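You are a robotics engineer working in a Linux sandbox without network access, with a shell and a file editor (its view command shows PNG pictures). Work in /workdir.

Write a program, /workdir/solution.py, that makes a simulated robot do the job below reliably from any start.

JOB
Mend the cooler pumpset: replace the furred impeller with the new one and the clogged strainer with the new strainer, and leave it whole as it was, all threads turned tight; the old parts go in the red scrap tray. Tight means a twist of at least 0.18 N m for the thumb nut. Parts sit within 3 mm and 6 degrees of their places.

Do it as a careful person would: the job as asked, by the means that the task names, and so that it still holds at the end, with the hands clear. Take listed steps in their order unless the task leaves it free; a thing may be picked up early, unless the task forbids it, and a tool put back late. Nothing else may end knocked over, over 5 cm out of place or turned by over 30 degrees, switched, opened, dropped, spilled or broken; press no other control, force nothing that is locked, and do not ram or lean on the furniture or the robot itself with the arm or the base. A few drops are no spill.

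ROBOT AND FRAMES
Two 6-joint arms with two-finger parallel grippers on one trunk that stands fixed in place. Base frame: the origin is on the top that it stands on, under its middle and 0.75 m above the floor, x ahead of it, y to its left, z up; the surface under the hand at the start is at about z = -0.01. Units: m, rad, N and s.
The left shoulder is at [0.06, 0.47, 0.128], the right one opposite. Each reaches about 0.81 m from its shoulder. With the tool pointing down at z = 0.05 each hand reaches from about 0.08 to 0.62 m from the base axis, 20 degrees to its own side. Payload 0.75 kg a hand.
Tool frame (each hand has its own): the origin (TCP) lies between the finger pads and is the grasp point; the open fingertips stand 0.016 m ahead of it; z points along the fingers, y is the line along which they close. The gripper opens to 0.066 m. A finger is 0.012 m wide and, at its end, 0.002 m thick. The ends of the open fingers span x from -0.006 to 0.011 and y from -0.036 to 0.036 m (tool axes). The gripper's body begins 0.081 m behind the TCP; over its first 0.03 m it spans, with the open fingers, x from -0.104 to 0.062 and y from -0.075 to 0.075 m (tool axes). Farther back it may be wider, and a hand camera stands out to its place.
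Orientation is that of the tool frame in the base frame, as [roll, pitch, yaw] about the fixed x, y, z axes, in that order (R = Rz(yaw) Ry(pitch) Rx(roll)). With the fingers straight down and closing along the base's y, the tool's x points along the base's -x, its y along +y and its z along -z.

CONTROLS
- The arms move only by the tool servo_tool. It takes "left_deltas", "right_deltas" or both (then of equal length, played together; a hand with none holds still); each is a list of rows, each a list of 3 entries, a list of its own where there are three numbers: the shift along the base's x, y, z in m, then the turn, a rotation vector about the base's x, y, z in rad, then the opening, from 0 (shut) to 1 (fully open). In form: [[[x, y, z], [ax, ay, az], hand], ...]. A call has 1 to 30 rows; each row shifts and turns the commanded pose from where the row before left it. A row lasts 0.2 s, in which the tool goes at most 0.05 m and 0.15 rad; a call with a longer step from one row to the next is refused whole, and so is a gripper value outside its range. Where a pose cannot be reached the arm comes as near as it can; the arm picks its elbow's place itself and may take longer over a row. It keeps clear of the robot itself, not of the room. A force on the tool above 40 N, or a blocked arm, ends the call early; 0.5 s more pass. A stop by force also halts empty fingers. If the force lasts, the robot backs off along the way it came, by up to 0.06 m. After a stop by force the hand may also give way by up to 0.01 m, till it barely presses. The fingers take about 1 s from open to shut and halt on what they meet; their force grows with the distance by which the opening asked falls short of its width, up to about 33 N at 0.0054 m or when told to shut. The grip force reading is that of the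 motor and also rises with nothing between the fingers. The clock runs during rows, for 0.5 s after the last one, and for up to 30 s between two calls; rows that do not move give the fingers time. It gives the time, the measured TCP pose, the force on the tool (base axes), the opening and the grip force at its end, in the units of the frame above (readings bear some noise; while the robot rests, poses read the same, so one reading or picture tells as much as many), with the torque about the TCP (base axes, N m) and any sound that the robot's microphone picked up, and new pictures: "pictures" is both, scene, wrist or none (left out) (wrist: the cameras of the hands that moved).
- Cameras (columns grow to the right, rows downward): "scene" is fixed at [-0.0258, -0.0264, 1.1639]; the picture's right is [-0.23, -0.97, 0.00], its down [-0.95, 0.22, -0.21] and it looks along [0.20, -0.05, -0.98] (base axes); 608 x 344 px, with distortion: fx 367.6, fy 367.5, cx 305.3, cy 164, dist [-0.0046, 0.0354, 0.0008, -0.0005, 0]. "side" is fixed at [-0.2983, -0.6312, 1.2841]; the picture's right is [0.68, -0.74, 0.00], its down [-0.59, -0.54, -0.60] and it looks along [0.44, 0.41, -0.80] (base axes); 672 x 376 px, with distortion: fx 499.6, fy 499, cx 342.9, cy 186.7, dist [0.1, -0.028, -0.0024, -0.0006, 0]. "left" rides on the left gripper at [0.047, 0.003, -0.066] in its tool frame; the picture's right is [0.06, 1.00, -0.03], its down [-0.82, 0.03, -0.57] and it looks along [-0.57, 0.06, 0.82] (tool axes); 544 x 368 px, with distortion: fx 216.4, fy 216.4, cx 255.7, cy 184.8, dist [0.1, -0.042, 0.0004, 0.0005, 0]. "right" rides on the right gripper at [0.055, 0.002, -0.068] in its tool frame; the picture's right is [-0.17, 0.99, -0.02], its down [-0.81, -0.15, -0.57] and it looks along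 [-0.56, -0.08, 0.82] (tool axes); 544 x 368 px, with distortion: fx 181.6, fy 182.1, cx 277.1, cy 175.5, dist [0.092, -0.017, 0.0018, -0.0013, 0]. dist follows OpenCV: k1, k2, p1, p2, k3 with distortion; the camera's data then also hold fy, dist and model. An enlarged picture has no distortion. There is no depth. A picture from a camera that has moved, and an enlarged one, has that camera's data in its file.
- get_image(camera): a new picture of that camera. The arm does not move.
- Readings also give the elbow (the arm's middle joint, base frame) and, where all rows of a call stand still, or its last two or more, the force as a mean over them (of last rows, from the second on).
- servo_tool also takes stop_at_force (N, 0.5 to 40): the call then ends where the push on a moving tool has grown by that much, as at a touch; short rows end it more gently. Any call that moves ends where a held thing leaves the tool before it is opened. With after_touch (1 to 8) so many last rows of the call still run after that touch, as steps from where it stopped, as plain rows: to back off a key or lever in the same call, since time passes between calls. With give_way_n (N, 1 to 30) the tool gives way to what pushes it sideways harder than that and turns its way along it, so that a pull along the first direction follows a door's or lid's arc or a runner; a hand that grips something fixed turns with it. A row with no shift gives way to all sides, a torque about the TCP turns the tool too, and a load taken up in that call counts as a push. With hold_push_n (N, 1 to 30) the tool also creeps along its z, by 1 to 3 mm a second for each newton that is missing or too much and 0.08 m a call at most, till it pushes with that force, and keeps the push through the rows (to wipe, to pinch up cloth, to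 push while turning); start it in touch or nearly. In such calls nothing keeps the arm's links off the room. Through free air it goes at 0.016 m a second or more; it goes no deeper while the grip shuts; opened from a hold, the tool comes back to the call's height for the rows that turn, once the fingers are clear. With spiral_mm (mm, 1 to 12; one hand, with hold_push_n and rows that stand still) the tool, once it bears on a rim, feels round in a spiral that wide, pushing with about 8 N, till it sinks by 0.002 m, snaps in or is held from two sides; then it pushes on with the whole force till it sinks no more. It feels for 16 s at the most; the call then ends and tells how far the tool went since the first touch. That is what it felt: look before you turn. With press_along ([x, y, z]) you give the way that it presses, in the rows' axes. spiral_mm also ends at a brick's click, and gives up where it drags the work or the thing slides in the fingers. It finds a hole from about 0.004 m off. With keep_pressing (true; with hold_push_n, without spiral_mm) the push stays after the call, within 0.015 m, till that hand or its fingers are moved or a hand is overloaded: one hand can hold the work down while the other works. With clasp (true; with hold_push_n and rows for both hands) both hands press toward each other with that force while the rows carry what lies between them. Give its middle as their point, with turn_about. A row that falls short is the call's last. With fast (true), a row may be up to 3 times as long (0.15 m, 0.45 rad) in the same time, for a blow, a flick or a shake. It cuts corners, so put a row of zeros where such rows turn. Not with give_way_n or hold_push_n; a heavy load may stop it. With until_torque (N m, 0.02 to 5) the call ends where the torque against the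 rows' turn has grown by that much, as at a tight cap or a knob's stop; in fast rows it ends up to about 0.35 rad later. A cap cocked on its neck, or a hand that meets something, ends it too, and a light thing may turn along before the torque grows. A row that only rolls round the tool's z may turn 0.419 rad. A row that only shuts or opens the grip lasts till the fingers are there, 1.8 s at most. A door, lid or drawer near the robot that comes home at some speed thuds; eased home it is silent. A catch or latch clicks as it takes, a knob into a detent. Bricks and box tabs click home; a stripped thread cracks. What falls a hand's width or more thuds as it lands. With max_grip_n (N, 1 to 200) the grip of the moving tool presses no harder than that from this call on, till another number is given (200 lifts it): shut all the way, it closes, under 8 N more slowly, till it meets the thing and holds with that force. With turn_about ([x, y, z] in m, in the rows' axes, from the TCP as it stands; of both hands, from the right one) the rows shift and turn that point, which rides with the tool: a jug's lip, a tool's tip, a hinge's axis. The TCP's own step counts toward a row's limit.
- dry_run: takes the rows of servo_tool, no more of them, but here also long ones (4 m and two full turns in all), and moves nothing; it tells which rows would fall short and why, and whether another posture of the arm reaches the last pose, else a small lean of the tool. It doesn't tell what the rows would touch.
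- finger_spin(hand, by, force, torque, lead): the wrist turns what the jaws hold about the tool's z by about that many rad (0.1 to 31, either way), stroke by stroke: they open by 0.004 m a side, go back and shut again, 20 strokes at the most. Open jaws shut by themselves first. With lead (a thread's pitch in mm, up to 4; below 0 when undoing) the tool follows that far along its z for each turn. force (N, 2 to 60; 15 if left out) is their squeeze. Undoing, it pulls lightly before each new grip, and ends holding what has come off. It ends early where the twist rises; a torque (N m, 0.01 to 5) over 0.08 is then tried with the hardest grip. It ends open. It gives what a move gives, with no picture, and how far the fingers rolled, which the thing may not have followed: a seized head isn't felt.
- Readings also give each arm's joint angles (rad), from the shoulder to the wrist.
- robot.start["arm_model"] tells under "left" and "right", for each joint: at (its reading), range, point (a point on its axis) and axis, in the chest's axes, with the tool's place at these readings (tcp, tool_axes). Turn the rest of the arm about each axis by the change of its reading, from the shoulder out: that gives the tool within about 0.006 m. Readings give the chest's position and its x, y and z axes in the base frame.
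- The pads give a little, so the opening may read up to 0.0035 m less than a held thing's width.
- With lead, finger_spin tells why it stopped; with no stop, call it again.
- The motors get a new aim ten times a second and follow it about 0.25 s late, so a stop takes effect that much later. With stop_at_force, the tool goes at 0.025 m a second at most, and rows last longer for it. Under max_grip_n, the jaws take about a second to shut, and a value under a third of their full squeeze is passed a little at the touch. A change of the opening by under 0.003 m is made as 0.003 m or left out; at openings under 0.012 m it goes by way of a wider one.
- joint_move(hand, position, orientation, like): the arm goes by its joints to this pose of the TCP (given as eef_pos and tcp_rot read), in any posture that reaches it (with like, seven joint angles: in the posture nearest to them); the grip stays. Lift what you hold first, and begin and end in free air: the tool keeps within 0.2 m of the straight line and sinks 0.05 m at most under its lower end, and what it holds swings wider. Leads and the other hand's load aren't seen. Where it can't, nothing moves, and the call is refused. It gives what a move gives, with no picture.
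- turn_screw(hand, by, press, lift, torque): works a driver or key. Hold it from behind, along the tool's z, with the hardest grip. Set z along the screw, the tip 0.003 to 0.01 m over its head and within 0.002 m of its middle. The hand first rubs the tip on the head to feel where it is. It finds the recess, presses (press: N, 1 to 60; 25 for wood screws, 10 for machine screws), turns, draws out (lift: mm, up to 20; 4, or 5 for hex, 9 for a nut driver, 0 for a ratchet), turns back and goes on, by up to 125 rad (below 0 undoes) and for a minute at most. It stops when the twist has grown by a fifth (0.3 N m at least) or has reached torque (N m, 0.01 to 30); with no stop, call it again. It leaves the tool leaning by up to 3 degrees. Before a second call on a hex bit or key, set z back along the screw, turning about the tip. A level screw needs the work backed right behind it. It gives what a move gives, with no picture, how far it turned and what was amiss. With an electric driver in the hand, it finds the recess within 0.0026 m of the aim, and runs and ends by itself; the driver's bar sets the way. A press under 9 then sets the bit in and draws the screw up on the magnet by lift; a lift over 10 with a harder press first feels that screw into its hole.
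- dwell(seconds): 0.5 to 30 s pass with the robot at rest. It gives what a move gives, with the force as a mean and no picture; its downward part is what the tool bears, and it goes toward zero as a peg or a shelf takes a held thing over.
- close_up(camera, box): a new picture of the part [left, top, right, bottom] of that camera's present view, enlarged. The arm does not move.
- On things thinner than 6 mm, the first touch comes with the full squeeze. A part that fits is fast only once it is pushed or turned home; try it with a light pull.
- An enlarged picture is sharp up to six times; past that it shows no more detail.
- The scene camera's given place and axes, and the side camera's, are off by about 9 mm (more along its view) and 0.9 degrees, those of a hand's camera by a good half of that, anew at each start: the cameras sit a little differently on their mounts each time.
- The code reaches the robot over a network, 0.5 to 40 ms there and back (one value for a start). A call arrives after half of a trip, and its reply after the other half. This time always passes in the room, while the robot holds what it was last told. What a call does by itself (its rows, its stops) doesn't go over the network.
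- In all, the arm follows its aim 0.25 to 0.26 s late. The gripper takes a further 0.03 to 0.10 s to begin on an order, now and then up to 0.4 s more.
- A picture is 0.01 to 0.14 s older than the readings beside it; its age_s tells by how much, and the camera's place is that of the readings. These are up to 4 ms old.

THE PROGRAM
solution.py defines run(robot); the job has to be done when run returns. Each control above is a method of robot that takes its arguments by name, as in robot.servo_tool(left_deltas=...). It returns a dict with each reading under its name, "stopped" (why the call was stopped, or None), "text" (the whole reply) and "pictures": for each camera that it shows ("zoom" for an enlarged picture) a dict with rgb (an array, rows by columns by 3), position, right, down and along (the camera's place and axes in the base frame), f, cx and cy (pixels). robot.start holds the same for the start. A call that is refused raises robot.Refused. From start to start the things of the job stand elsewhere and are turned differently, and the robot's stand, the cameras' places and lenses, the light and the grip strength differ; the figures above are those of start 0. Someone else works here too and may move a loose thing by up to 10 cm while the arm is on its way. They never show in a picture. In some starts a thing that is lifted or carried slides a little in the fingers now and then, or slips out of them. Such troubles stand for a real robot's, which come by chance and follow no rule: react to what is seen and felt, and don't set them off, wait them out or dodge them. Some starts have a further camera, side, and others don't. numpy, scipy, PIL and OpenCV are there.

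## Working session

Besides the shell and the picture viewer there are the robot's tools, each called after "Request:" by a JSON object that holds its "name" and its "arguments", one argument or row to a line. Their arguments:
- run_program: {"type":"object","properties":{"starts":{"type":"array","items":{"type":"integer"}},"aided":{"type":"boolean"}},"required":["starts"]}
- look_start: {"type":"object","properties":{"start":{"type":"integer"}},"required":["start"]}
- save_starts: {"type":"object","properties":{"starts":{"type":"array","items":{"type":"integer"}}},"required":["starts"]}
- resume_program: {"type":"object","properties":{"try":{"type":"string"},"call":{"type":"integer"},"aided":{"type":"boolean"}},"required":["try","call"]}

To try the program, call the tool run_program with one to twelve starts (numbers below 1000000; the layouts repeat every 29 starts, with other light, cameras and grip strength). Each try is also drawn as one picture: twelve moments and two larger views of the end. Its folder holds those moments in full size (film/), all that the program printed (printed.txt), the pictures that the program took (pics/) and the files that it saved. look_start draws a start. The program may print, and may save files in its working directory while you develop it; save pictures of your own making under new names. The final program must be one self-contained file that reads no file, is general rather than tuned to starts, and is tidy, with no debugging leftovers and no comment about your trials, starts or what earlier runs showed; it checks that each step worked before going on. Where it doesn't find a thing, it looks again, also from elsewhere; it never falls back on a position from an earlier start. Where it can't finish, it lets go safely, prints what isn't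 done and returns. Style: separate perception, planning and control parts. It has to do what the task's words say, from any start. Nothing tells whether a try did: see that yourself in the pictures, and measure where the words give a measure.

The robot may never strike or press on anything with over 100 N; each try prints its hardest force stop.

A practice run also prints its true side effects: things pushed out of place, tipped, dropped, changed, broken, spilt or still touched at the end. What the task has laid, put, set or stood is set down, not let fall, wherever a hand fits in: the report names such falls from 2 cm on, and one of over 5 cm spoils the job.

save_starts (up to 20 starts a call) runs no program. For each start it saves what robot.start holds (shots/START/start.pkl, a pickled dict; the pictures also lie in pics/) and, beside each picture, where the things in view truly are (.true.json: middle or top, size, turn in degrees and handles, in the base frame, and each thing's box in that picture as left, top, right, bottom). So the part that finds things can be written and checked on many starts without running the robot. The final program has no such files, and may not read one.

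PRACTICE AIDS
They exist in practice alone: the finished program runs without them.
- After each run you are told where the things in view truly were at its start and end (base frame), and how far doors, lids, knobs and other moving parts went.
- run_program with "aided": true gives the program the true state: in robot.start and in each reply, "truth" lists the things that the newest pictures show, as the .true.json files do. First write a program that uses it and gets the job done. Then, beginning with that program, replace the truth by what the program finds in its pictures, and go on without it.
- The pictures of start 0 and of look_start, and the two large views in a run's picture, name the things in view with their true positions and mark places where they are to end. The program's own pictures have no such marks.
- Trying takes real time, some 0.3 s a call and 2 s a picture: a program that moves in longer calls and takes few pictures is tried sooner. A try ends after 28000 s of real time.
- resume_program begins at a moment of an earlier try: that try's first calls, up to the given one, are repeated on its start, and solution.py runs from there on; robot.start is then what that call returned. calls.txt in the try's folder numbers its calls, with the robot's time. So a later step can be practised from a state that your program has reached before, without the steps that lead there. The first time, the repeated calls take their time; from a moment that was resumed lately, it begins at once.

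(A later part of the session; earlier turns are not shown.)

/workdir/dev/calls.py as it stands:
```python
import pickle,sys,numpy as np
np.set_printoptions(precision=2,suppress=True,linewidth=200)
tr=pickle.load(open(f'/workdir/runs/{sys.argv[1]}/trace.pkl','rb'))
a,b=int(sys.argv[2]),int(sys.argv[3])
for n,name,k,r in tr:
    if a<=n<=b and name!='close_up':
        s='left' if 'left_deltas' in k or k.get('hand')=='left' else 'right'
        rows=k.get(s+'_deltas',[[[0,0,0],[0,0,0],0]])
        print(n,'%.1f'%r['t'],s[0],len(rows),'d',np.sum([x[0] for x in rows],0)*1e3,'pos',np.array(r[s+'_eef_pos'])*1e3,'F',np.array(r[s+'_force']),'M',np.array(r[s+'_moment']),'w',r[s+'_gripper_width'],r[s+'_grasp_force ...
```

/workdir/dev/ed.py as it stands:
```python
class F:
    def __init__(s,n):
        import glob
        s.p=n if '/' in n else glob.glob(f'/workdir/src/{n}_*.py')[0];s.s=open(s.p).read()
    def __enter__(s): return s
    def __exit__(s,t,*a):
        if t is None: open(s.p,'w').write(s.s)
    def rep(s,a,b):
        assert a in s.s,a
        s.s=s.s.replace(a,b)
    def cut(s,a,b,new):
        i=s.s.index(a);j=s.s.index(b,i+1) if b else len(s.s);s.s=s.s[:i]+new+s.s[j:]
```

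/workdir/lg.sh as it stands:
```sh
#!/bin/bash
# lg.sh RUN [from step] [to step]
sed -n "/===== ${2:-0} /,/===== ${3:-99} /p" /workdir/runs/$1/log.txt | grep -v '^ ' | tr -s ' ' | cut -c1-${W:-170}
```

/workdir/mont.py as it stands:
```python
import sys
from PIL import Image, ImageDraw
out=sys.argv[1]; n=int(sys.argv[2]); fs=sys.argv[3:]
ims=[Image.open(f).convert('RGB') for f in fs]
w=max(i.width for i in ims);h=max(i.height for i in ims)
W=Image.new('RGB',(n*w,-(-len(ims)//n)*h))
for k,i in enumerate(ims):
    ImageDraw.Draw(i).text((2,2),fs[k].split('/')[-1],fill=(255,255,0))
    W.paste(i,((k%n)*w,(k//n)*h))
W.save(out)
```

Request:
{"name": "run_program", "arguments": {
  "starts": [0,2,5,7,8,9,10,11,12,13,14,4]
}}

```text
start 0: the program ran to its end; ended at 534 s after 304 calls; force stops 0; side effects: none; picture: runs/017_start0/film.png
truly, at the start (base frame, m): new impeller middle [0.13, -0.067, 0.005], turned 19.0 degrees; pump cover middle [0.289, -0.012, 0.128], turned -96.0 degrees; new strainer middle [0.333, -0.266, 0.007], turned 109.0 degrees; thumb nut middle [0.294, 0.038, 0.15], turned -96.0 degrees; thumb nut middle [0.284, -0.062, 0.153], turned 13.0 degrees; clogged strainer middle [0.289, -0.012, 0.14], turned -96.0 degrees; red scrap tray top [0.348, 0.278, -0.005], turned -93.0 degrees; cooler pumpset leaflet middle [0.596, -0.303, 0.122], turned -96.0 degrees; red scrap tray middle [0.348, 0.278, 0.006], turned -93.0 degrees; peg block middle [0.186, -0.381, 0.012], turned -91.0 degrees
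truly, at the end (base frame, m): new impeller middle [0.13, -0.067, 0.005], turned 19.0 degrees; pump cover middle [0.289, -0.012, 0.128], turned -96.0 degrees; new strainer middle [0.333, -0.266, 0.007], turned 109.0 degrees; thumb nut middle [0.174, 0.135, 0.014], turned 134.0 degrees; thumb nut middle [0.225, -0.19, 0.014], turned 167.0 degrees; clogged strainer middle [0.289, -0.012, 0.14], turned -96.0 degrees; red scrap tray top [0.348, 0.278, -0.005], turned -93.0 degrees; peg block middle [0.186, -0.381, 0.012], turned -91.0 degrees; red scrap tray middle [0.348, 0.278, 0.006], turned -93.0 degrees; cooler pumpset leaflet middle [0.596, -0.303, 0.122], turned -96.0 degrees
Trying to scrap the clogged strainer: the left arm was stopped on its way.
Trying to scrap the clogged strainer: the left arm was stopped on its way.
Trying to scrap the clogged strainer: the left arm was stopped on its way.
Trying to scrap the clogged strainer: the left arm was stopped on its way.
Trying to scrap the clogged strainer: the left arm was stopped on its way.
Trying to scrap the clogged strainer: the left arm was stopped on its way.
GAVE UP 3

start 2: the program ran to its end; ended at 1215 s after 930 calls; force stops 1, the hardest at 40 N; side effects: none; picture: runs/017_start2/film.png
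truly, at the start (base frame, m): new impeller middle [0.197, -0.135, 0.005], turned -90.0 degrees; pump cover middle [0.326, 0.003, 0.124], turned -86.0 degrees; new strainer middle [0.324, -0.233, 0.007], turned 114.0 degrees; thumb nut middle [0.322, 0.052, 0.147], turned -28.0 degrees; thumb nut middle [0.329, -0.046, 0.145], turned -86.0 degrees; clogged strainer middle [0.326, 0.003, 0.136], turned -86.0 degrees; red scrap tray top [0.333, 0.223, -0.005], turned -94.0 degrees; red scrap tray middle [0.333, 0.223, 0.006], turned -94.0 degrees; peg block middle [0.24, -0.383, 0.003], turned -123.0 degrees; cooler pumpset leaflet middle [0.593, -0.338, 0.125], turned -99.0 degrees
truly, at the end (base frame, m): new impeller middle [0.325, 0.003, 0.113], turned 157.0 degrees; pump cover middle [0.325, 0.004, 0.124], turned -86.0 degrees; new strainer middle [0.326, 0.003, 0.136], turned -85.0 degrees; thumb nut middle [0.322, 0.052, 0.146], turned -129.0 degrees; thumb nut middle [0.329, -0.046, 0.146], turned -48.0 degrees; furred impeller middle [0.302, 0.277, 0.009], turned 177.0 degrees; clogged strainer middle [0.336, 0.208, 0.011], turned -130.0 degrees; red scrap tray top [0.333, 0.223, -0.005], turned -94.0 degrees; peg block middle [0.24, -0.383, 0.003], turned -123.0 degrees; red scrap tray middle [0.333, 0.223, 0.006], turned -94.0 degrees; cooler pumpset leaflet middle [0.593, -0.338, 0.125], turned -99.0 degrees
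ALL DONE

start 5: the program ran to its end; ended at 1116 s after 1077 calls; force stops 1, the hardest at 40 N; side effects: none; picture: runs/017_start5/film.png
truly, at the start (base frame, m): new impeller middle [0.132, -0.076, 0.008], turned 109.0 degrees; pump cover middle [0.333, 0.021, 0.141], turned -89.0 degrees; new strainer middle [0.34, -0.209, 0.01], turned -144.0 degrees; thumb nut middle [0.333, 0.075, 0.166], turned -101.0 degrees; thumb nut middle [0.334, -0.034, 0.166], turned -58.0 degrees; clogged strainer middle [0.333, 0.021, 0.154], turned -89.0 degrees; red scrap tray top [0.467, 0.234, -0.004], turned -62.0 degrees; peg block middle [0.222, -0.35, 0.006], turned -79.0 degrees; red scrap tray middle [0.467, 0.234, 0.007], turned -62.0 degrees
truly, at the end (base frame, m): new impeller middle [0.333, 0.021, 0.129], turned -89.0 degrees; pump cover middle [0.333, 0.022, 0.141], turned -89.0 degrees; new strainer middle [0.333, 0.02, 0.154], turned 91.0 degrees; thumb nut middle [0.282, 0.208, 0.017], turned -138.0 degrees; thumb nut middle [0.172, -0.241, 0.004], turned 77.0 degrees; furred impeller middle [0.468, 0.293, 0.012], turned -149.0 degrees; clogged strainer middle [0.463, 0.218, 0.014], turned 155.0 degrees; red scrap tray top [0.467, 0.234, -0.004], turned -62.0 degrees; peg block middle [0.222, -0.35, 0.006], turned -79.0 degrees; red scrap tray middle [0.467, 0.234, 0.007], turned -62.0 degrees; cooler pumpset leaflet middle [0.633, -0.305, 0.126], turned -85.0 degrees
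Trying to fit the new impeller: the new impeller does not go on.
Trying to fit the new impeller: the new impeller does not go on.
Trying to put the right nut on: the right nut is not where it was.
Trying to put the right nut on: the right nut is out of reach.
Trying to put the right nut on: the right nut is out of reach.
Trying to put the right nut on: the right nut is out of reach.
Trying to put the right nut on: the right nut is out of reach.
Trying to put the right nut on: the right nut is out of reach.
GAVE UP 9

start 7: the program ran to its end; ended at 1224 s after 1016 calls; force stops 3, the hardest at 40 N; side effects: none; picture: runs/017_start7/film.png
truly, at the start (base frame, m): new impeller middle [0.337, -0.232, 0.005], turned -178.0 degrees; pump cover middle [0.329, -0.028, 0.131], turned -96.0 degrees; new strainer middle [0.214, -0.142, 0.007], turned 22.0 degrees; thumb nut middle [0.334, 0.024, 0.154], turned -96.0 degrees; thumb nut middle [0.324, -0.079, 0.154], turned -96.0 degrees; clogged strainer middle [0.329, -0.028, 0.144], turned -96.0 degrees; red scrap tray top [0.202, 0.235, -0.006], turned -110.0 degrees; red scrap tray middle [0.202, 0.235, 0.006], turned -110.0 degrees; cooler pumpset leaflet middle [0.587, -0.246, 0.122], turned -98.0 degrees; peg block middle [0.228, -0.449, 0.003], turned -142.0 degrees
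truly, at the end (base frame, m): new impeller middle [0.329, -0.028, 0.12], turned 84.0 degrees; pump cover middle [0.329, -0.027, 0.131], turned -96.0 degrees; new strainer middle [0.329, -0.027, 0.144], turned 84.0 degrees; thumb nut middle [0.334, 0.024, 0.154], turned -152.0 degrees; thumb nut middle [0.324, -0.079, 0.154], turned 133.0 degrees; furred impeller middle [0.255, 0.265, 0.01], turned 157.0 degrees; clogged strainer middle [0.19, 0.224, 0.012], turned -73.0 degrees; red scrap tray top [0.202, 0.235, -0.006], turned -110.0 degrees; peg block middle [0.228, -0.449, 0.003], turned -142.0 degrees; red scrap tray middle [0.202, 0.235, 0.006], turned -110.0 degrees
Trying to put the cover back: the cover is not where it was.
ALL DONE

start 8: the program ran to its end; ended at 546 s after 373 calls; force stops 1, the hardest at 40 N; side effects: none; picture: runs/017_start8/film.png
truly, at the start (base frame, m): new impeller middle [0.428, -0.045, 0.007], turned -128.0 degrees; pump cover middle [0.311, 0.053, 0.125], turned -83.0 degrees; new strainer middle [0.395, -0.255, 0.009], turned 138.0 degrees; thumb nut middle [0.305, 0.101, 0.148], turned 45.0 degrees; thumb nut middle [0.317, 0.004, 0.148], turned -55.0 degrees; clogged strainer middle [0.311, 0.053, 0.137], turned -83.0 degrees; red scrap tray top [0.246, 0.404, -0.003], turned -88.0 degrees; red scrap tray middle [0.246, 0.404, 0.007], turned -88.0 degrees; peg block middle [0.258, -0.34, 0.013], turned -94.0 degrees; cooler pumpset leaflet middle [0.64, -0.101, 0.136], turned -80.0 degrees
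truly, at the end (base frame, m): new impeller middle [0.428, -0.045, 0.007], turned -128.0 degrees; pump cover middle [0.259, 0.386, 0.005], turned 54.0 degrees; new strainer middle [0.395, -0.255, 0.009], turned 138.0 degrees; thumb nut middle [0.212, 0.213, 0.015], turned -50.0 degrees; thumb nut middle [0.142, -0.027, 0.015], turned 59.0 degrees; furred impeller middle [0.311, 0.053, 0.115], turned -83.0 degrees; clogged strainer middle [0.259, 0.386, 0.017], turned 54.0 degrees; red scrap tray top [0.246, 0.404, -0.003], turned -88.0 degrees; red scrap tray middle [0.246, 0.404, 0.007], turned -88.0 degrees; peg block middle [0.258, -0.34, 0.013], turned -94.0 degrees
Trying to take off the cover: the cover is not seen on the pump.
Trying to take off the cover: the cover is not seen on the pump.
Trying to take off the cover: the cover is not seen on the pump.
Trying to take off the cover: the cover is not seen on the pump.
Trying to take off the cover: the cover is not seen on the pump.
Trying to take off the cover: the cover is not seen on the pump.
GAVE UP 4

start 9: the program ran to its end; ended at 580 s after 407 calls; force stops 0; side effects: none; picture: runs/017_start9/film.png
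truly, at the start (base frame, m): new impeller middle [0.291, -0.25, 0.008], turned 131.0 degrees; pump cover middle [0.349, -0.064, 0.135], turned -86.0 degrees; new strainer middle [0.38, -0.305, 0.01], turned -91.0 degrees; thumb nut middle [0.345, -0.012, 0.159], turned -155.0 degrees; thumb nut middle [0.354, -0.117, 0.159], turned -86.0 degrees; clogged strainer middle [0.349, -0.064, 0.148], turned -86.0 degrees; red scrap tray top [0.34, 0.244, -0.003], turned -119.0 degrees; red scrap tray middle [0.34, 0.244, 0.008], turned -119.0 degrees; peg block middle [0.379, -0.473, 0.015], turned -132.0 degrees; cooler pumpset leaflet middle [0.635, -0.214, 0.133], turned -82.0 degrees
truly, at the end (base frame, m): new impeller middle [0.291, -0.25, 0.008], turned 131.0 degrees; pump cover middle [0.085, -0.163, 0.002], turned -90.0 degrees; new strainer middle [0.38, -0.305, 0.01], turned -91.0 degrees; thumb nut middle [0.181, 0.012, 0.017], turned 86.0 degrees; thumb nut middle [0.206, -0.188, 0.017], turned 147.0 degrees; furred impeller middle [0.387, 0.268, 0.012], turned -165.0 degrees; clogged strainer middle [0.324, 0.235, 0.014], turned -81.0 degrees; red scrap tray top [0.34, 0.244, -0.003], turned -119.0 degrees; peg block middle [0.379, -0.473, 0.015], turned -132.0 degrees; red scrap tray middle [0.34, 0.244, 0.008], turned -119.0 degrees
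Trying to fit the new impeller: the new impeller is not where it was.
Trying to fit the new impeller: the new impeller is not where it was.
Trying to fit the new impeller: the new impeller is not where it was.
Trying to fit the new impeller: the new impeller is not where it was.
Trying to fit the new impeller: the new impeller is not where it was.
Trying to fit the new impeller: the new impeller is not where it was.
GAVE UP 6

start 10: the program ran to its end; ended at 2312 s after 2550 calls; force stops 1, the hardest at 40 N; side effects: none; picture: runs/017_start10/film.png
truly, at the start (base frame, m): new impeller middle [0.178, -0.09, 0.01], turned 68.0 degrees; pump cover middle [0.305, -0.113, 0.141], turned -93.0 degrees; new strainer middle [0.345, -0.352, 0.012], turned -176.0 degrees; thumb nut middle [0.308, -0.059, 0.166], turned -37.0 degrees; thumb nut middle [0.302, -0.167, 0.165], turned 112.0 degrees; clogged strainer middle [0.305, -0.113, 0.154], turned -93.0 degrees; red scrap tray top [0.376, 0.182, -0.002], turned -88.0 degrees; peg block middle [0.25, -0.449, 0.008], turned -44.0 degrees; cooler pumpset leaflet middle [0.62, -0.376, 0.134], turned -92.0 degrees; red scrap tray middle [0.376, 0.182, 0.01], turned -88.0 degrees
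truly, at the end (base frame, m): new impeller middle [0.305, -0.113, 0.129], turned -94.0 degrees; pump cover middle [0.305, -0.114, 0.141], turned -92.0 degrees; new strainer middle [0.305, -0.114, 0.154], turned -92.0 degrees; thumb nut middle [0.265, 0.062, 0.006], turned -68.0 degrees; thumb nut middle [0.302, -0.167, 0.165], turned 132.0 degrees; furred impeller middle [0.416, 0.225, 0.014], turned -135.0 degrees; clogged strainer middle [0.369, 0.168, 0.017], turned -51.0 degrees; red scrap tray top [0.376, 0.182, -0.002], turned -88.0 degrees; peg block middle [0.25, -0.449, 0.008], turned -44.0 degrees; cooler pumpset leaflet middle [0.62, -0.376, 0.134], turned -92.0 degrees; red scrap tray middle [0.376, 0.182, 0.01], turned -88.0 degrees
Trying to put the left nut on: the left nut is not where it was.
Trying to put the left nut on: the left nut is nowhere to be seen.
Trying to put the left nut on: the left nut is nowhere to be seen.
Trying to put the left nut on: the left nut is nowhere to be seen.
Trying to put the left nut on: the left nut is nowhere to be seen.
Trying to put the left nut on: the left nut is nowhere to be seen.
GAVE UP 11

start 11: the program ran to its end; ended at 507 s after 282 calls; force stops 0; side effects: none; picture: runs/017_start11/film.png
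truly, at the start (base frame, m): new impeller middle [0.109, -0.086, 0.012], turned 152.0 degrees; pump cover middle [0.207, -0.033, 0.142], turned -83.0 degrees; new strainer middle [0.274, -0.177, 0.014], turned -147.0 degrees; thumb nut middle [0.2, 0.02, 0.167], turned -151.0 degrees; thumb nut middle [0.213, -0.086, 0.166], turned -143.0 degrees; clogged strainer middle [0.207, -0.033, 0.155], turned -83.0 degrees; red scrap tray top [0.22, 0.21, 0.0], turned -84.0 degrees; red scrap tray middle [0.22, 0.21, 0.012], turned -84.0 degrees; cooler pumpset leaflet middle [0.52, -0.207, 0.138], turned -79.0 degrees; peg block middle [0.249, -0.371, 0.01], turned -128.0 degrees
truly, at the end (base frame, m): new impeller middle [0.109, -0.086, 0.012], turned 152.0 degrees; pump cover middle [0.207, -0.033, 0.142], turned -83.0 degrees; new strainer middle [0.274, -0.177, 0.014], turned -147.0 degrees; thumb nut middle [0.046, 0.134, 0.021], turned 167.0 degrees; thumb nut middle [0.098, -0.196, 0.021], turned -79.0 degrees; clogged strainer middle [0.207, -0.033, 0.155], turned -83.0 degrees; red scrap tray top [0.22, 0.21, 0.0], turned -84.0 degrees; peg block middle [0.249, -0.371, 0.01], turned -128.0 degrees; red scrap tray middle [0.22, 0.21, 0.012], turned -84.0 degrees; cooler pumpset leaflet middle [0.52, -0.207, 0.138], turned -79.0 degrees
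Trying to scrap the clogged strainer: the left arm was stopped on its way.
Trying to scrap the clogged strainer: the left arm was stopped on its way.
Trying to scrap the clogged strainer: the left arm was stopped on its way.
Trying to scrap the clogged strainer: the left arm was stopped on its way.
Trying to scrap the clogged strainer: the left arm was stopped on its way.
Trying to scrap the clogged strainer: the left arm was stopped on its way.
GAVE UP 3

start 12: the program ran to its end; ended at 1146 s after 905 calls; force stops 2, the hardest at 40 N; side effects: none; picture: runs/017_start12/film.png
truly, at the start (base frame, m): new impeller middle [0.205, -0.264, 0.013], turned 68.0 degrees; pump cover middle [0.306, -0.098, 0.149], turned -84.0 degrees; new strainer middle [0.44, -0.041, 0.015], turned 63.0 degrees; thumb nut middle [0.3, -0.042, 0.176], turned 85.0 degrees; thumb nut middle [0.312, -0.154, 0.174], turned -84.0 degrees; clogged strainer middle [0.306, -0.098, 0.163], turned -84.0 degrees; red scrap tray top [0.161, 0.242, 0.001], turned -91.0 degrees; peg block middle [0.268, -0.501, 0.02], turned -82.0 degrees; red scrap tray middle [0.161, 0.242, 0.012], turned -91.0 degrees
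truly, at the end (base frame, m): new impeller middle [0.306, -0.098, 0.137], turned -24.0 degrees; pump cover middle [0.305, -0.099, 0.149], turned -84.0 degrees; new strainer middle [0.305, -0.099, 0.163], turned 96.0 degrees; thumb nut middle [0.3, -0.042, 0.174], turned -120.0 degrees; thumb nut middle [0.312, -0.154, 0.174], turned 2.0 degrees; furred impeller middle [0.197, 0.295, 0.017], turned -133.0 degrees; clogged strainer middle [0.155, 0.225, 0.02], turned -53.0 degrees; red scrap tray top [0.161, 0.241, 0.001], turned -91.0 degrees; peg block middle [0.268, -0.501, 0.02], turned -82.0 degrees; red scrap tray middle [0.161, 0.241, 0.012], turned -91.0 degrees; cooler pumpset leaflet middle [0.632, -0.359, 0.131], turned -82.0 degrees
ALL DONE

start 13: the program ran to its end; ended at 1114 s after 871 calls; force stops 1, the hardest at 40 N; side effects: none; picture: runs/017_start13/film.png
truly, at the start (base frame, m): new impeller middle [0.272, 0.009, 0.013], turned 11.0 degrees; pump cover middle [0.178, 0.066, 0.146], turned -92.0 degrees; new strainer middle [0.267, -0.2, 0.015], turned 146.0 degrees; thumb nut middle [0.179, 0.121, 0.17], turned -92.0 degrees; thumb nut middle [0.176, 0.011, 0.171], turned -7.0 degrees; clogged strainer middle [0.178, 0.066, 0.159], turned -92.0 degrees; red scrap tray top [0.325, 0.27, 0.001], turned -143.0 degrees; red scrap tray middle [0.325, 0.27, 0.011], turned -143.0 degrees; cooler pumpset leaflet middle [0.462, -0.237, 0.123], turned -93.0 degrees; peg block middle [0.058, -0.316, 0.01], turned -145.0 degrees
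truly, at the end (base frame, m): new impeller middle [0.178, 0.066, 0.134], turned -151.0 degrees; pump cover middle [0.179, 0.065, 0.146], turned -92.0 degrees; new strainer middle [0.177, 0.066, 0.159], turned -91.0 degrees; thumb nut middle [0.179, 0.121, 0.17], turned 41.0 degrees; thumb nut middle [0.176, 0.011, 0.17], turned -60.0 degrees; furred impeller middle [0.386, 0.273, 0.017], turned -8.0 degrees; clogged strainer middle [0.303, 0.265, 0.019], turned -105.0 degrees; red scrap tray top [0.325, 0.269, 0.001], turned -143.0 degrees; red scrap tray middle [0.325, 0.269, 0.011], turned -143.0 degrees; cooler pumpset leaflet middle [0.462, -0.237, 0.123], turned -93.0 degrees; peg block middle [0.058, -0.316, 0.01], turned -145.0 degrees
Trying to put the right nut on: the left arm was stopped on its way.
ALL DONE

start 14: the program ran to its end; ended at 319 s after 186 calls; force stops 0; side effects: none; picture: runs/017_start14/film.png
truly, at the start (base frame, m): new impeller middle [0.243, -0.177, 0.013], turned 111.0 degrees; pump cover middle [0.329, -0.075, 0.137], turned -90.0 degrees; new strainer middle [0.383, -0.244, 0.015], turned 79.0 degrees; thumb nut middle [0.329, -0.024, 0.162], turned 115.0 degrees; thumb nut middle [0.33, -0.126, 0.162], turned 145.0 degrees; clogged strainer middle [0.329, -0.075, 0.15], turned -90.0 degrees; red scrap tray top [0.196, 0.243, 0.001], turned -116.0 degrees; red scrap tray middle [0.196, 0.243, 0.012], turned -116.0 degrees; peg block middle [0.285, -0.493, 0.019], turned -84.0 degrees; cooler pumpset leaflet middle [0.661, -0.284, 0.13], turned -89.0 degrees
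truly, at the end (base frame, m): new impeller middle [0.243, -0.177, 0.013], turned 111.0 degrees; pump cover middle [0.329, -0.075, 0.137], turned -90.0 degrees; new strainer middle [0.383, -0.244, 0.015], turned 79.0 degrees; thumb nut middle [0.329, -0.024, 0.162], turned 115.0 degrees; thumb nut middle [0.33, -0.126, 0.162], turned 145.0 degrees; clogged strainer middle [0.329, -0.075, 0.15], turned -90.0 degrees; red scrap tray top [0.196, 0.243, 0.001], turned -116.0 degrees; peg block middle [0.285, -0.493, 0.019], turned -84.0 degrees; red scrap tray middle [0.196, 0.243, 0.012], turned -116.0 degrees
Trying to look over the bench: the pump is not where it should be.
Trying to look over the bench: the pump is not where it should be.
Trying to look over the bench: the pump is not where it should be.
Trying to look over the bench: the pump is not where it should be.
Trying to look over the bench: the pump is not where it should be.
Trying to look over the bench: the pump is not where it should be.
GAVE UP 0

start 4: the program ran to its end; ended at 1171 s after 926 calls; force stops 1, the hardest at 40 N; side effects: none; picture: runs/017_start4/film.png
truly, at the start (base frame, m): new impeller middle [0.177, -0.091, 0.012], turned -132.0 degrees; pump cover middle [0.289, -0.069, 0.144], turned -86.0 degrees; new strainer middle [0.1, -0.269, 0.014], turned -107.0 degrees; thumb nut middle [0.285, -0.015, 0.17], turned 90.0 degrees; thumb nut middle [0.293, -0.123, 0.168], turned -86.0 degrees; clogged strainer middle [0.289, -0.069, 0.157], turned -86.0 degrees; red scrap tray top [0.37, 0.226, 0.0], turned -118.0 degrees; peg block middle [0.324, -0.446, 0.019], turned -117.0 degrees; cooler pumpset leaflet middle [0.583, -0.198, 0.119], turned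 -70.0 degrees; red scrap tray middle [0.37, 0.226, 0.011], turned -118.0 degrees
truly, at the end (base frame, m): new impeller middle [0.289, -0.069, 0.132], turned 94.0 degrees; pump cover middle [0.288, -0.07, 0.144], turned -85.0 degrees; new strainer middle [0.289, -0.07, 0.157], turned 94.0 degrees; thumb nut middle [0.285, -0.015, 0.168], turned -41.0 degrees; thumb nut middle [0.293, -0.123, 0.168], turned -65.0 degrees; furred impeller middle [0.387, 0.171, 0.016], turned 155.0 degrees; clogged strainer middle [0.38, 0.245, 0.018], turned 27.0 degrees; red scrap tray top [0.371, 0.227, 0.0], turned -118.0 degrees; peg block middle [0.324, -0.446, 0.019], turned -117.0 degrees; red scrap tray middle [0.371, 0.227, 0.011], turned -118.0 degrees
ALL DONE
```

```bash
cd /workdir; for s in 0 11 13; do echo == $s; grep -E '!!|plan' runs/017_start$s/log.txt | grep -B2 -m2 'stopped on its' | cut -c1-300; done; echo; for s in 2 4 5 7 8 10 12 13; do echo == $s; grep -A1 '40 N' runs/017_start$s/log.txt | grep -v '40 N' | grep -v '^--'| tr -s ' ' | cut -c1-100; done
```

```text
== 0
[240 362] plan clogged strainer left cost 0.5 slant 0 to tray [0.33 0.25] yaw -25
[243 376]    !! servo_tool ['left hand out of reach, approached as far as the arm can: row 19 (row 19: joint 6 at its end (1 is at the shoulder); short by 0.01 m and 0.087 rad)']
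[243 376] !! TROUBLE the left arm was stopped on its way ['move', 'take_off', 'go_over', 'travel', 'glide']
[251 391] plan clogged strainer left cost 0.5 slant 0 to tray [0.33 0.25] yaw -25
[254 404]    !! servo_tool ['left hand out of reach, approached as far as the arm can: row 19 (row 19: joint 6 at its end (1 is at the shoulder); short by 0.011 m and 0.105 rad)']
[254 404] !! TROUBLE the left arm was stopped on its way ['move', 'take_off', 'go_over', 'travel', 'glide']
== 11
[218 335] plan clogged strainer left cost 0.2 slant 0 to tray [0.21 0.2 ] yaw -31
[221 349]    !! servo_tool ['left hand out of reach, approached as far as the arm can: row 19 (row 19: joint 6 at its end (1 is at the shoulder); short by 0.011 m and 0.105 rad)']
[221 349] !! TROUBLE the left arm was stopped on its way ['move', 'take_off', 'go_over', 'travel', 'glide']
[229 364] plan clogged strainer left cost 0.2 slant 0 to tray [0.21 0.2 ] yaw -32
[232 377]    !! servo_tool ['left hand out of reach, approached as far as the arm can: row 19 (row 19: joint 6 at its end (1 is at the shoulder); short by 0.01 m and 0.087 rad)']
[232 377] !! TROUBLE the left arm was stopped on its way ['move', 'take_off', 'go_over', 'travel', 'glide']
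== 13
[550 683] plan right nut left cost 0.0 slant 0 to pump [0.18 0.01] yaw -2
[553 694]    !! servo_tool ['left hand out of reach, approached as far as the arm can: row 7 (row 7: joint 6 at its end (1 is at the shoulder); short by 0.008 m and 0.035 rad)']
[553 694] !! TROUBLE the left arm was stopped on its way ['attempt', 'move', 'pick_up', 'travel', 'glide']

== 2
[426 589] heave left 11.2 F [ -9.5 -14.2 -10. ] wound [ 0. 22.84 0. 0. 0. 0. ]
== 4
[504 636] heave left 9.9 F [-2.8 -3.3 -6.1] wound [ 0. 20.23 0. 0. 0. 0. ]
== 5
[808 859] heave left 11.3 F [-1.9 3.9 -1. ] wound [ 0. 22.21 0. 0. 0. 0. ]
== 7
[464 586] heave left 11.7 F [4.1 8.4 5.6] wound [ 0. 22.07 0. 0. 0. 0. ]
[487 616] heave left 18.8 F [ 1.7 2. -0.2] wound [ 0. 22.26 0. 0. 0. 0. ]
[548 667] heave left 8.4 F [5.4 9.2 5.9] wound [ 0. 22.12 0. 0. 0. 0. ]
== 8
[85 136] roll 0.524 cmd 0.524 twist 0.01 True
== 10
[387 539] heave left 12.2 F [-1.9 -2.9 -3.4] wound [ 0. 20.39 0. 0. 0. 0. ]
== 12
[326 455] heave left 21.6 F [-13.6 22.1 -11.7] wound [ 0. 23. 0. 0. 0. 0.]
[478 608] heave left 9.5 F [1.7 2.5 5.2] wound [ 0. 19.66 0. 0. 0. 0. ]
== 13
[447 569] heave left 12.2 F [-0.2 5.4 4.1] wound [ 0. 22.53 0. 0. 0. 0. ]
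```

```bash
cd /workdir && PYTHONPATH=dev python3 - <<'E'
from ed import F
with F('f') as f:
    f.rep('np.array(model["range"])[joints] - zero[:, None]','np.array(model["range"])[joints] - (zero * [0, 1, 1, 0, 1, 0])[:, None]')
E
W=170 ./lg.sh 017_start8 3 5 | head -24; sed -n '/===== 1 /,/===== 2 /p' runs/017_start8/log.txt | tr -s ' ' | cut -c1-170 | sed -n '16,34p'; ls runs/017_start8/ | grep '^v02[2-9]' | tr '\n' ' '
```

```text
[264 378] ===== 3 scrap the clogged strainer
[267 384] plan clogged strainer left cost 0.2 slant 0 to tray [0.26 0.4 ] yaw 82
[270 391] watch_mounted 0.75 0.72 rise -0.71 [-0.36 -0.3 0. 0.08 -0.24 0.06] tool [ 4.27 -3.67 60.93] [-0.84 1.44] w 0.0636
[273 393] watch_mounted 0.82 0.68 rise 0.05 [-0.1 0.01 0. -0.07 -0.11 -0.12] tool [ 1.9 -1.54 56. ] [-0.83 0.06] w 0.0636
[277 398] close_on 47.6 of 50.1 hold [ 1.08 1.09 29.71] [-0.06 -0.35]
[278 398] feed left 18.9 F [-1.6 2.4 -6. ] err [ 0.1 -0.3 18.92 -0.09 -0.06 0. ]
[281 401] heave left -1.3 F [ 0.5 0.1 -8.5] wound [ -0.03 -27.02 -5.18 2.78 4.25 1.63]
[283 402] watch_held 0.68 hold [ 0.71 0.32 29.84] [ 0.41 -1. ] rel [-0.37 0.46 32.18] tilt [-1.29 1.04] yaw -0.1
[289 413] watch_held 0.70 hold [ 0.7 0.28 29.68] [ 0.29 -0.63] 
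[299 422] feed left 17.7 F [-1.1 0.5 23.6] err [ -0.42 -0.22 -17.68 0.05 0.24 -0.53]
[303 427] watch_standing 0.74 [-0.82 2.26 0.59 0.34 0.45 0.09] map [254.23 391.15 0.29]
[307 433] spot_part clogged strainer True 0.71 [256.56 392.56 12.38]
[307 433] ===== 4 take off the cover
[309 433] plan cover left cost 2.2 slant 0 to table [0.46 0.22] yaw 0
[312 441] !! TROUBLE the cover is not seen on the pump ['attempt', 'move', 'take_off', 'go_over', 'watch_mounted']
[320 452] plan cover left cost 2.2 slant 0 to table [0.46 0.22] yaw 0
[323 460] !! TROUBLE the cover is not seen on the pump ['attempt', 'move', 'take_off', 'go_over', 'watch_mounted']
[331 471] plan cover left cost 2.2 slant 0 to table [0.46 0.22] yaw 0
[334 478] !! TROUBLE the cover is not seen on the pump ['attempt', 'move', 'take_off', 'go_over', 'watch_mounted']
[342 490] plan cover left cost 2.2 slant 0 to table [0.46 0.22] yaw 0
[345 497] !! TROUBLE the cover is not seen on the pump ['attempt', 'move', 'take_off', 'go_over', 'watch_mounted']
[353 509] plan cover left cost 2.2 slant 0 to table [0.46 0.22] yaw 0
[356 516] !! TROUBLE the cover is not seen on the pump ['attempt', 'move', 'take_off', 'go_over', 'watch_mounted']
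[364 527] plan cover left cost 2.2 slant 0 to table [0.46 0.22] yaw 0
[68 113] roll 2.696 cmd 2.699 twist 0.05 False
[70 115] close_on 23.2 of 23.5 hold [ 0.08 -0.14 42.53] [-0.31 0.54]
[71 119] roll -2.690 cmd -2.700 twist -0.06 False
[73 121] feed left 8.8 F [-14.8 25.9 -6.8] err [-0.1 0.2 8.8 -0.78 -0.45 -0.13]
[75 122] watch_mounted 0.77 0.57 rise 4.74 [ 0.3 -0.47 0. 0.21 -0.41 0.02] tool [ 0.29 0.62 42.56] [-1.66 1.36] w 0.0232
[77 127] roll 2.699 cmd 2.700 twist 0.03 False
[84 134] close_on 23.2 of 23.5 hold [-2.51 1.05 45.73] [ 1.03 -0.16]
[85 136] !! servo_tool ['stopped in row 8 (left hand): the force on the tool passed its limit at 40 N (the readings are from after the stop); the commanded pose is now th
[85 136] roll 0.524 cmd 0.524 twist 0.01 True
[87 138] feed left 8.9 F [-14.2 24.7 -18.5] err [-0.1 0.2 8.9 -0.29 -0.17 0.79]
[89 139] watch_mounted 0.77 0.74 rise 4.82 [ 0.16 0.05 -0. 0.64 -0.3 -0. ] tool [ 0.41 1.84 47.2 ] [-0.09 1.95] w 0.0232
[91 142] roll 2.710 cmd 2.702 twist 0.01 False
[98 150] close_on 23.2 of 23.5 hold [ 1.96 -0.44 46.35] [-0.51 0.03]
[99 153] roll -2.695 cmd -2.707 twist -0.06 False
[101 155] feed left 8.8 F [-17.1 30.3 -8.7] err [-0.1 0.4 8.8 -1.17 -0.6 -0.09]
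[103 156] watch_mounted 0.77 0.61 rise 6.11 [ 0.29 -0.5 0. 0.46 -0.45 0.07] tool [ 0.19 2.4 45.59] [-0.57 2.12] w 0.0232
[105 161] roll 2.693 cmd 2.693 twist 0.05 False
[110 167] close_on 23.2 of 23.5 hold [ 2.04 0.56 44.6 ] [-0.6 -0.12]
[111 170] roll -2.691 cmd -2.705 twist -0.03 False
v0230.jpg v0242.jpg v0247.jpg v0249.jpg v0264.jpg v0266.jpg v0267.jpg v0270.jpg v0273.jpg v0283.jpg v0285.jpg v0287.jpg v0289.jpg 
```

```bash
cd /workdir && R=runs/017_start8; python3 mont.py /tmp/m.png 2 $R/v0273.jpg $R/v0283.jpg $R/v0289.jpg $R/v0312.jpg; python3 dev/calls.py 017_start8 274 282 | cut -c1-150
```

```text
274 394.4 l 3 d [  0.26  -0.3  -25.25] pos [317.8  55.7 152.9] F [ 12.7 -19.9   4. ] M [ 0.23  0.24 -0.04] w 0.0636 0.0 q 
275 395.3 l 2 d [-2.35 -0.43 -2.04] pos [315.6  56.4 151.1] F [ 12.6 -20.    4.4] M [ 0.36  0.13 -0.04] w 0.0636 0.0 q 
276 396.2 l 2 d [ 1.47 -0.92 -8.29] pos [314.8  55.8 150.9] F [ 1.5 -2.   0.2] M [ 0.11 -0.03  0.  ] w 0.0636 0.1 q 
277 397.6 l 3 d [0. 0. 0.] pos [314.5  56.3 151. ] F [ 2.4 -1.7  0.5] M [ 0.07  0.24 -0.03] w 0.0476 33.4 q 
278 398.5 l 2 d [-0.82 -0.58  6.67] pos [314.4  56.6 151. ] F [-1.6  2.4 -6. ] M [-0.4  -0.23  0.  ] w 0.0476 32.6 q 
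279 399.4 l 2 d [ 0.71 -1.18  9.31] pos [314.8  55.  154.2] F [-1.6  3.1 -9.8] M [-0.34 -0.14 -0.03] w 0.0476 32.8 q 
280 400.4 l 2 d [-0.28  1.4   9.65] pos [315.1  55.1 161.9] F [-0.1  3.  -8.9] M [-0.26 -0.21 -0.1 ] w 0.0476 32.6 q 
281 401.3 l 2 d [-1.41  2.24  9.07] pos [314.3  56.4 171.2] F [ 0.5  0.1 -8.5] M [-0.21 -0.18 -0.01] w 0.0476 33.6 q 
282 402.4 l 3 d [ 0.17 -0.58  8.06] pos [314.   56.8 183.3] F [-4.1  3.9 -9.5] M [-0.26 -0.25  0.03] w 0.0476 32.5 q 
```

View /tmp/m.png

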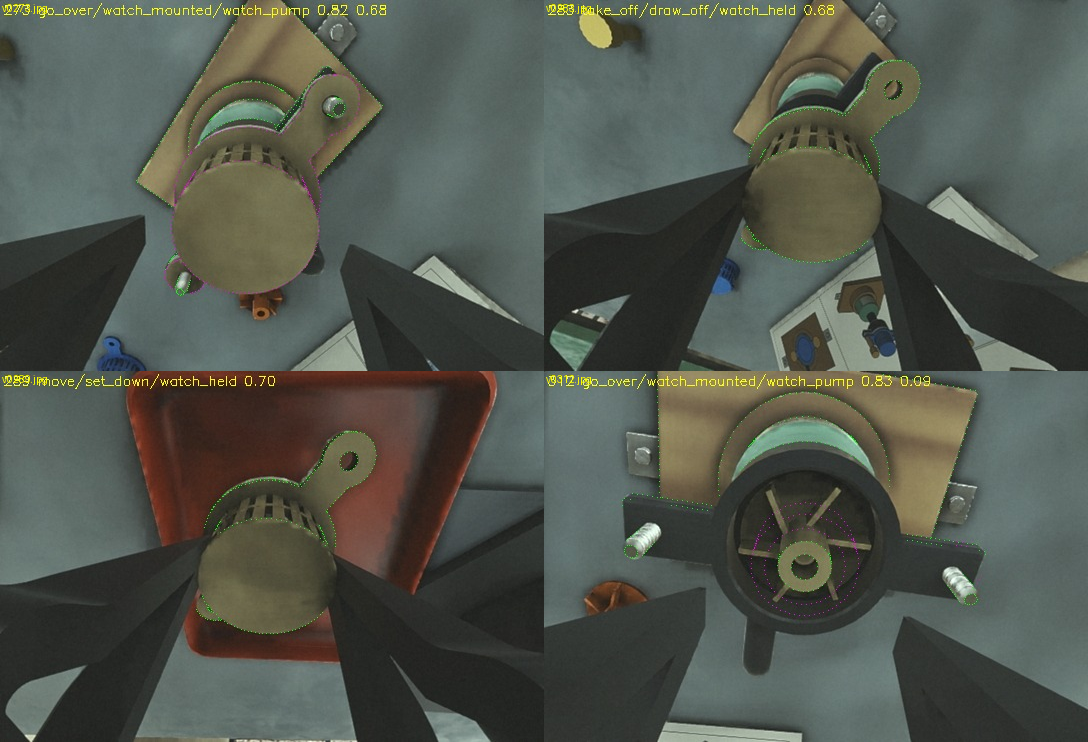

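```bash
cd /workdir && ls runs/017_start8/film runs/017_start8/pics | head -20; for s in 2 4 5 7 9 10 12 13; do echo == $s;  W=150 ./lg.sh 017_start$s 3 5 | grep -E 'close_on|heave|feed|watch_mounted' | sed -n '3,5p;7p'; done
```

```text
runs/017_start8/film:
00_0s.png
01_25s.png
02_52s.png
03_86s.png
04_114s.png
05_142s.png
06_179s.png
07_222s.png
08_276s.png
09_363s.png
10_460s.png
11_546s.png

runs/017_start8/pics:
000_left.json
000_left.png
000_right.json
000_right.png
000_scene.json
== 2
[263 400] close_on 49.0 of 51.0 hold [-1.54 -0.48 28.37] [11.9 -0.03]
[268 405] feed left -0.2 F [-12.2 19.6 -8.1] err [-0.1 0. -0.19 0.14 0.33 0.07]
[287 425] feed left 14.0 F [ 3. -1.6 16.1] err [ 0.45 0.56 -14.04 -0.25 -0.1 0.13]
[304 448] watch_mounted 0.80 0.81 rise 0.17 [-0.03 -0.03 0. 0.09 0. -0.04] tool [ 0.62 3.75 47.99] [-0.41 -0.4 ] w 0.0458
== 4
[238 361] close_on 55.3 of 57.1 hold [13.16 -0.14 31.33] [-23.27 0.22]
[244 366] feed left -0.4 F [-11.3 21.5 -8.9] err [-0.3 0.5 -0.36 0.44 0.2 -0.39]
[259 385] feed left 23.6 F [-0.5 -1.2 12.8] err [ -1.06 1.86 -23.59 0.3 0.52 -0.45]
[274 404] watch_mounted 0.86 0.70 rise 0.55 [-0.3 -0.12 0. 0.16 0.15 0.23] tool [ 1.68 0.61 48.79] [0.03 0.06] w 0.0497
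== 5
[219 324] close_on 55.3 of 57.2 hold [ 2.82 1.27 33.08] [0.58 0.01]
[226 330] feed left -0.1 F [-12.5 20.2 -9.5] err [-0.3 -0.6 -0.12 0.13 0.16 -0.18]
[243 350] feed left 16.7 F [ 4.6 -4.9 12.4] err [ 0.03 0.22 -16.69 -0.18 -0.12 0.2 ]
[259 372] watch_mounted 0.81 0.90 rise 0.48 [ 0.37 -0.1 0. -0.23 -0.08 -0.05] tool [-1.02 1.58 49.56] [ 0.11 -0.04] w 0.05
== 7
[224 343] close_on 51.8 of 54.2 hold [ 8.02 -0.08 34.82] [-12.24 -0.18]
[230 348] feed left -1.1 F [-13. 22.2 -9.6] err [-0.2 -0.4 -1.08 0.39 0.34 -0.29]
[248 367] feed left 15.1 F [-0.9 0.4 16.8] err [ 0.11 1.01 -15.07 0.27 0.26 -0.78]
[263 387] watch_mounted 0.70 0.77 rise 0.39 [-0.09 0.12 0. -0.01 0.22 -0. ] tool [ 4.47 -1.32 49.27] [-0.15 -0.38] w 0.0482
== 9
[213 320] close_on 50.7 of 55.2 hold [-7.02 -0.12 28.61] [24.05 -0. ]
[219 325] feed left -1.1 F [-9.8 16.3 -7.4] err [-0.1 0.3 -1.11 0.39 0.23 -0.16]
[240 347] feed left 13.0 F [-0.3 2.2 13.3] err [ -1.09 1.85 -13. 0.37 0.56 -0.04]
[258 371] watch_mounted 0.80 0.74 rise 0.43 [-0.21 0. 0. 0.06 0.1 0.03] tool [ 3.01 0.06 48.24] [0.02 0.46] w 0.0485
== 10
[208 320] close_on 54.0 of 55.9 hold [-10.98 -1.93 26.62] [34.21 0.21]
[209 320] feed left 21.4 F [-0.9 6.1 -4.5] err [ 0. 0. 21.38 0. 0. 0. ]
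[212 323] heave left -3.0 F [ 0.9 -4.6 -5.6] wound [ -2.29 -30.05 2.96 1.47 -4.35 1.27]
[242 361] watch_mounted 0.81 0.80 rise 0.47 [ 0. 0.34 -0. -0.02 0.2 -0.02] tool [ 2.03 -0.67 61.47] [-0.22 -0.49] w 0.0492
== 12
[238 351] close_on 55.4 of 58.6 hold [12.28 -0.41 28.27] [-23.88 -0.03]
[243 355] feed left 9.4 F [-5.9 17.4 -5.5] err [-0.4 -0.1 9.41 -0.11 0.04 0.23]
[245 357] heave left -13.7 F [-1.8 4.9 -8.5] wound [ 2.98 -26.68 1.15 -6.93 -8.84 5.35]
[277 395] watch_mounted 0.66 0.84 rise 0.24 [-0.92 -0.45 -0. 0.03 0.05 -0.14] tool [ 8.19 3.57 58.95] [-0.48 -0.55] w 0.0513
== 13
[241 356] close_on 53.2 of 56.9 hold [ 2.38 -0.06 30.51] [-0.01 -0.35]
[242 357] feed left 20.2 F [-0.8 2.4 -8.4] err [ 0.3 -0.4 20.17 -0.15 -0.14 -0. ]
[246 361] heave left -5.8 F [-0.9 0.9 -8.6] wound [ -2.13 -16.71 -6.51 2.37 -0. -0.12]
[277 396] watch_mounted 0.76 0.80 rise 0.44 [-0.14 -0.07 0. 0.02 0.06 -0.05] tool [ 4.81 -2.93 63.4 ] [0.02 0.49] w 0.0498
```

```bash
cd /workdir && W=170 ./lg.sh 017_start5 9 10 | head -8;  W=170 ./lg.sh 017_start5 1 2 | tail -5; echo; W=170 ./lg.sh 017_start10 11 12 | head -8;  W=170 ./lg.sh 017_start10 2 3 | tail -5; echo; W=170 ./lg.sh 017_start9 6 7 | head -6;  W=170 ./lg.sh 017_start14 0 1 | head -7
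```

```text
[922 980] ===== 9 put the right nut on
[926 986] spot_part right nut True 0.95 [ 234.75 -151.94 -6.4 ]
[926 986] plan right nut right cost 0.6 slant -12 to pump [ 0.34 -0.03] yaw 1
[929 995] !! TROUBLE the right nut is not where it was ['run', 'attempt', 'move', 'pick_up', 'watch_standing']
[944 1007] spot_part right nut False 0.36 [ 234.75 -151.94 -6.4 ]
[954 1016] spot_part right nut False 0.15 [ 234.75 -151.94 -6.4 ]
[963 1021] spot_part right nut False 0.15 [ 234.75 -151.94 -6.4 ]
[972 1026] spot_part right nut False 0.20 [ 234.75 -151.94 -6.4 ]
[100 145] watch_held 0.68 hold [-0.12 -0.49 44.9 ] [0.31 0.9 ] rel [ 4.69 -3.4 32.06] tilt [-0.44 1.35] yaw 0.0
[103 156] watch_held 0.69 hold [-0.19 -0.46 45.11] [0.2 0.79] 
[114 166] feed left 15.8 F [-1.8 0. 19.7] err [ -0.89 -1.09 -15.75 -0.46 0.08 0.29]
[118 170] watch_standing 0.64 [ 2.03 -1.23 0.46 -0.78 -0.24 -5.77] map [ 229.84 -150.88 -5.89]
[118 170] ===== 2 take off the left nut

[632 830] ===== 11 put the left nut on
[636 836] spot_part left nut True 0.71 [167.84 31.75 -2.65]
[636 836] plan left nut right cost 0.0 slant 0 to pump [ 0.31 -0.06] yaw -4
[639 845] watch_standing 0.67 [-2.05 -6.89 0.64 0.7 -0.93 7.3 ] map [172.81 24.42 -2.34]
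[641 846] !! TROUBLE the left nut is not where it was ['run', 'attempt', 'move', 'pick_up', 'watch_standing']
[656 859] spot_part left nut False 0.79 [172.81 24.42 -2.34]
[666 869] spot_part left nut False 0.14 [172.81 24.42 -2.34]
[675 874] spot_part left nut False 0.21 [172.81 24.42 -2.34]
[174 266] watch_held 0.57 hold [ 0.6 -0.69 45.68] [0.77 1.04] rel [ 0.4 -1.18 29.78] tilt [0.95 0.77] yaw 0.0
[177 275] watch_held 0.65 hold [ 0.46 -0.68 46.17] [0.56 1.11] 
[185 283] feed left 16.5 F [ 2.5 6. 12.7] err [ 0.88 -0.1 -16.55 0.18 -0.21 -0.29]
[189 287] watch_standing 0.62 [-3.05 -1.27 1.87 -0.24 -0.76 -4.21] map [171.79 25.38 -3.81]
[189 287] ===== 3 scrap the clogged strainer

[335 464] ===== 6 fit the new impeller
[338 464] spot_part new impeller True 0.78 [ 292.92 -259.76 -34.84]
[338 464] plan new impeller right cost 0.8 slant 0 to pump [ 0.35 -0.07] yaw -10
[341 472] !! TROUBLE the new impeller is not where it was ['run', 'attempt', 'move', 'pick_up', 'watch_standing']
[350 484] spot_part new impeller True 0.79 [ 292.96 -259.95 -35.5 ]
[350 484] plan new impeller right cost 0.8 slant 0 to pump [ 0.35 -0.07] yaw -10
[0 0] ===== 0 look over the bench
[3 4] roll 0.009 cmd 0.006 twist -0.04 False
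[4 4] calibrate 0.90 [ 41.58 2.49 -54.38]
[7 10] roll 0.008 cmd 0.004 twist 0.06 False
[8 10] calibrate 0.95 [ 50.63 0.07 -66.32]
[17 24] roll -0.456 cmd -0.461 twist -0.01 False
[19 27] roll 2.332 cmd 2.335 twist 0.02 False
```

```bash
cd /workdir && R=runs/017_start5; S=runs/017_start10; python3 mont.py /tmp/m.png 3 $R/v0929.jpg $S/v0639.jpg $S/v0641.jpg $(ls $S/v065[0-6].jpg | head -3) runs/017_start9/v0338.jpg runs/017_start9/v0341.jpg $(ls runs/017_start14/v002[0-9].jpg | tail -1); W=170 ./lg.sh 017_start14 0 1 | sed -n 8,12p; grep spot_part runs/017_start9/log.txt | head -3
```

```text
[20 27] gauge_scale 1.0281 -> 1.0241
[26 44] !! TROUBLE the pump is not where it should be ['run', 'attempt', 'look_over', 'meet_pump', 'watch_pump']
[34 59] roll -0.000 cmd -0.010 twist -0.06 False
[35 59] calibrate 0.91 [ 41.52 2.44 -54.31]
[38 63] roll -0.005 cmd -0.005 twist 0.01 False
[32 52] spot_part new impeller True 0.77 [ 292.67 -258.2   -29.08]
[33 52] spot_part new strainer True 0.82 [ 383.15 -316.3   -39.58]
[248 358] spot_part clogged strainer True 0.89 [326.02 229.76 -28.34]
```

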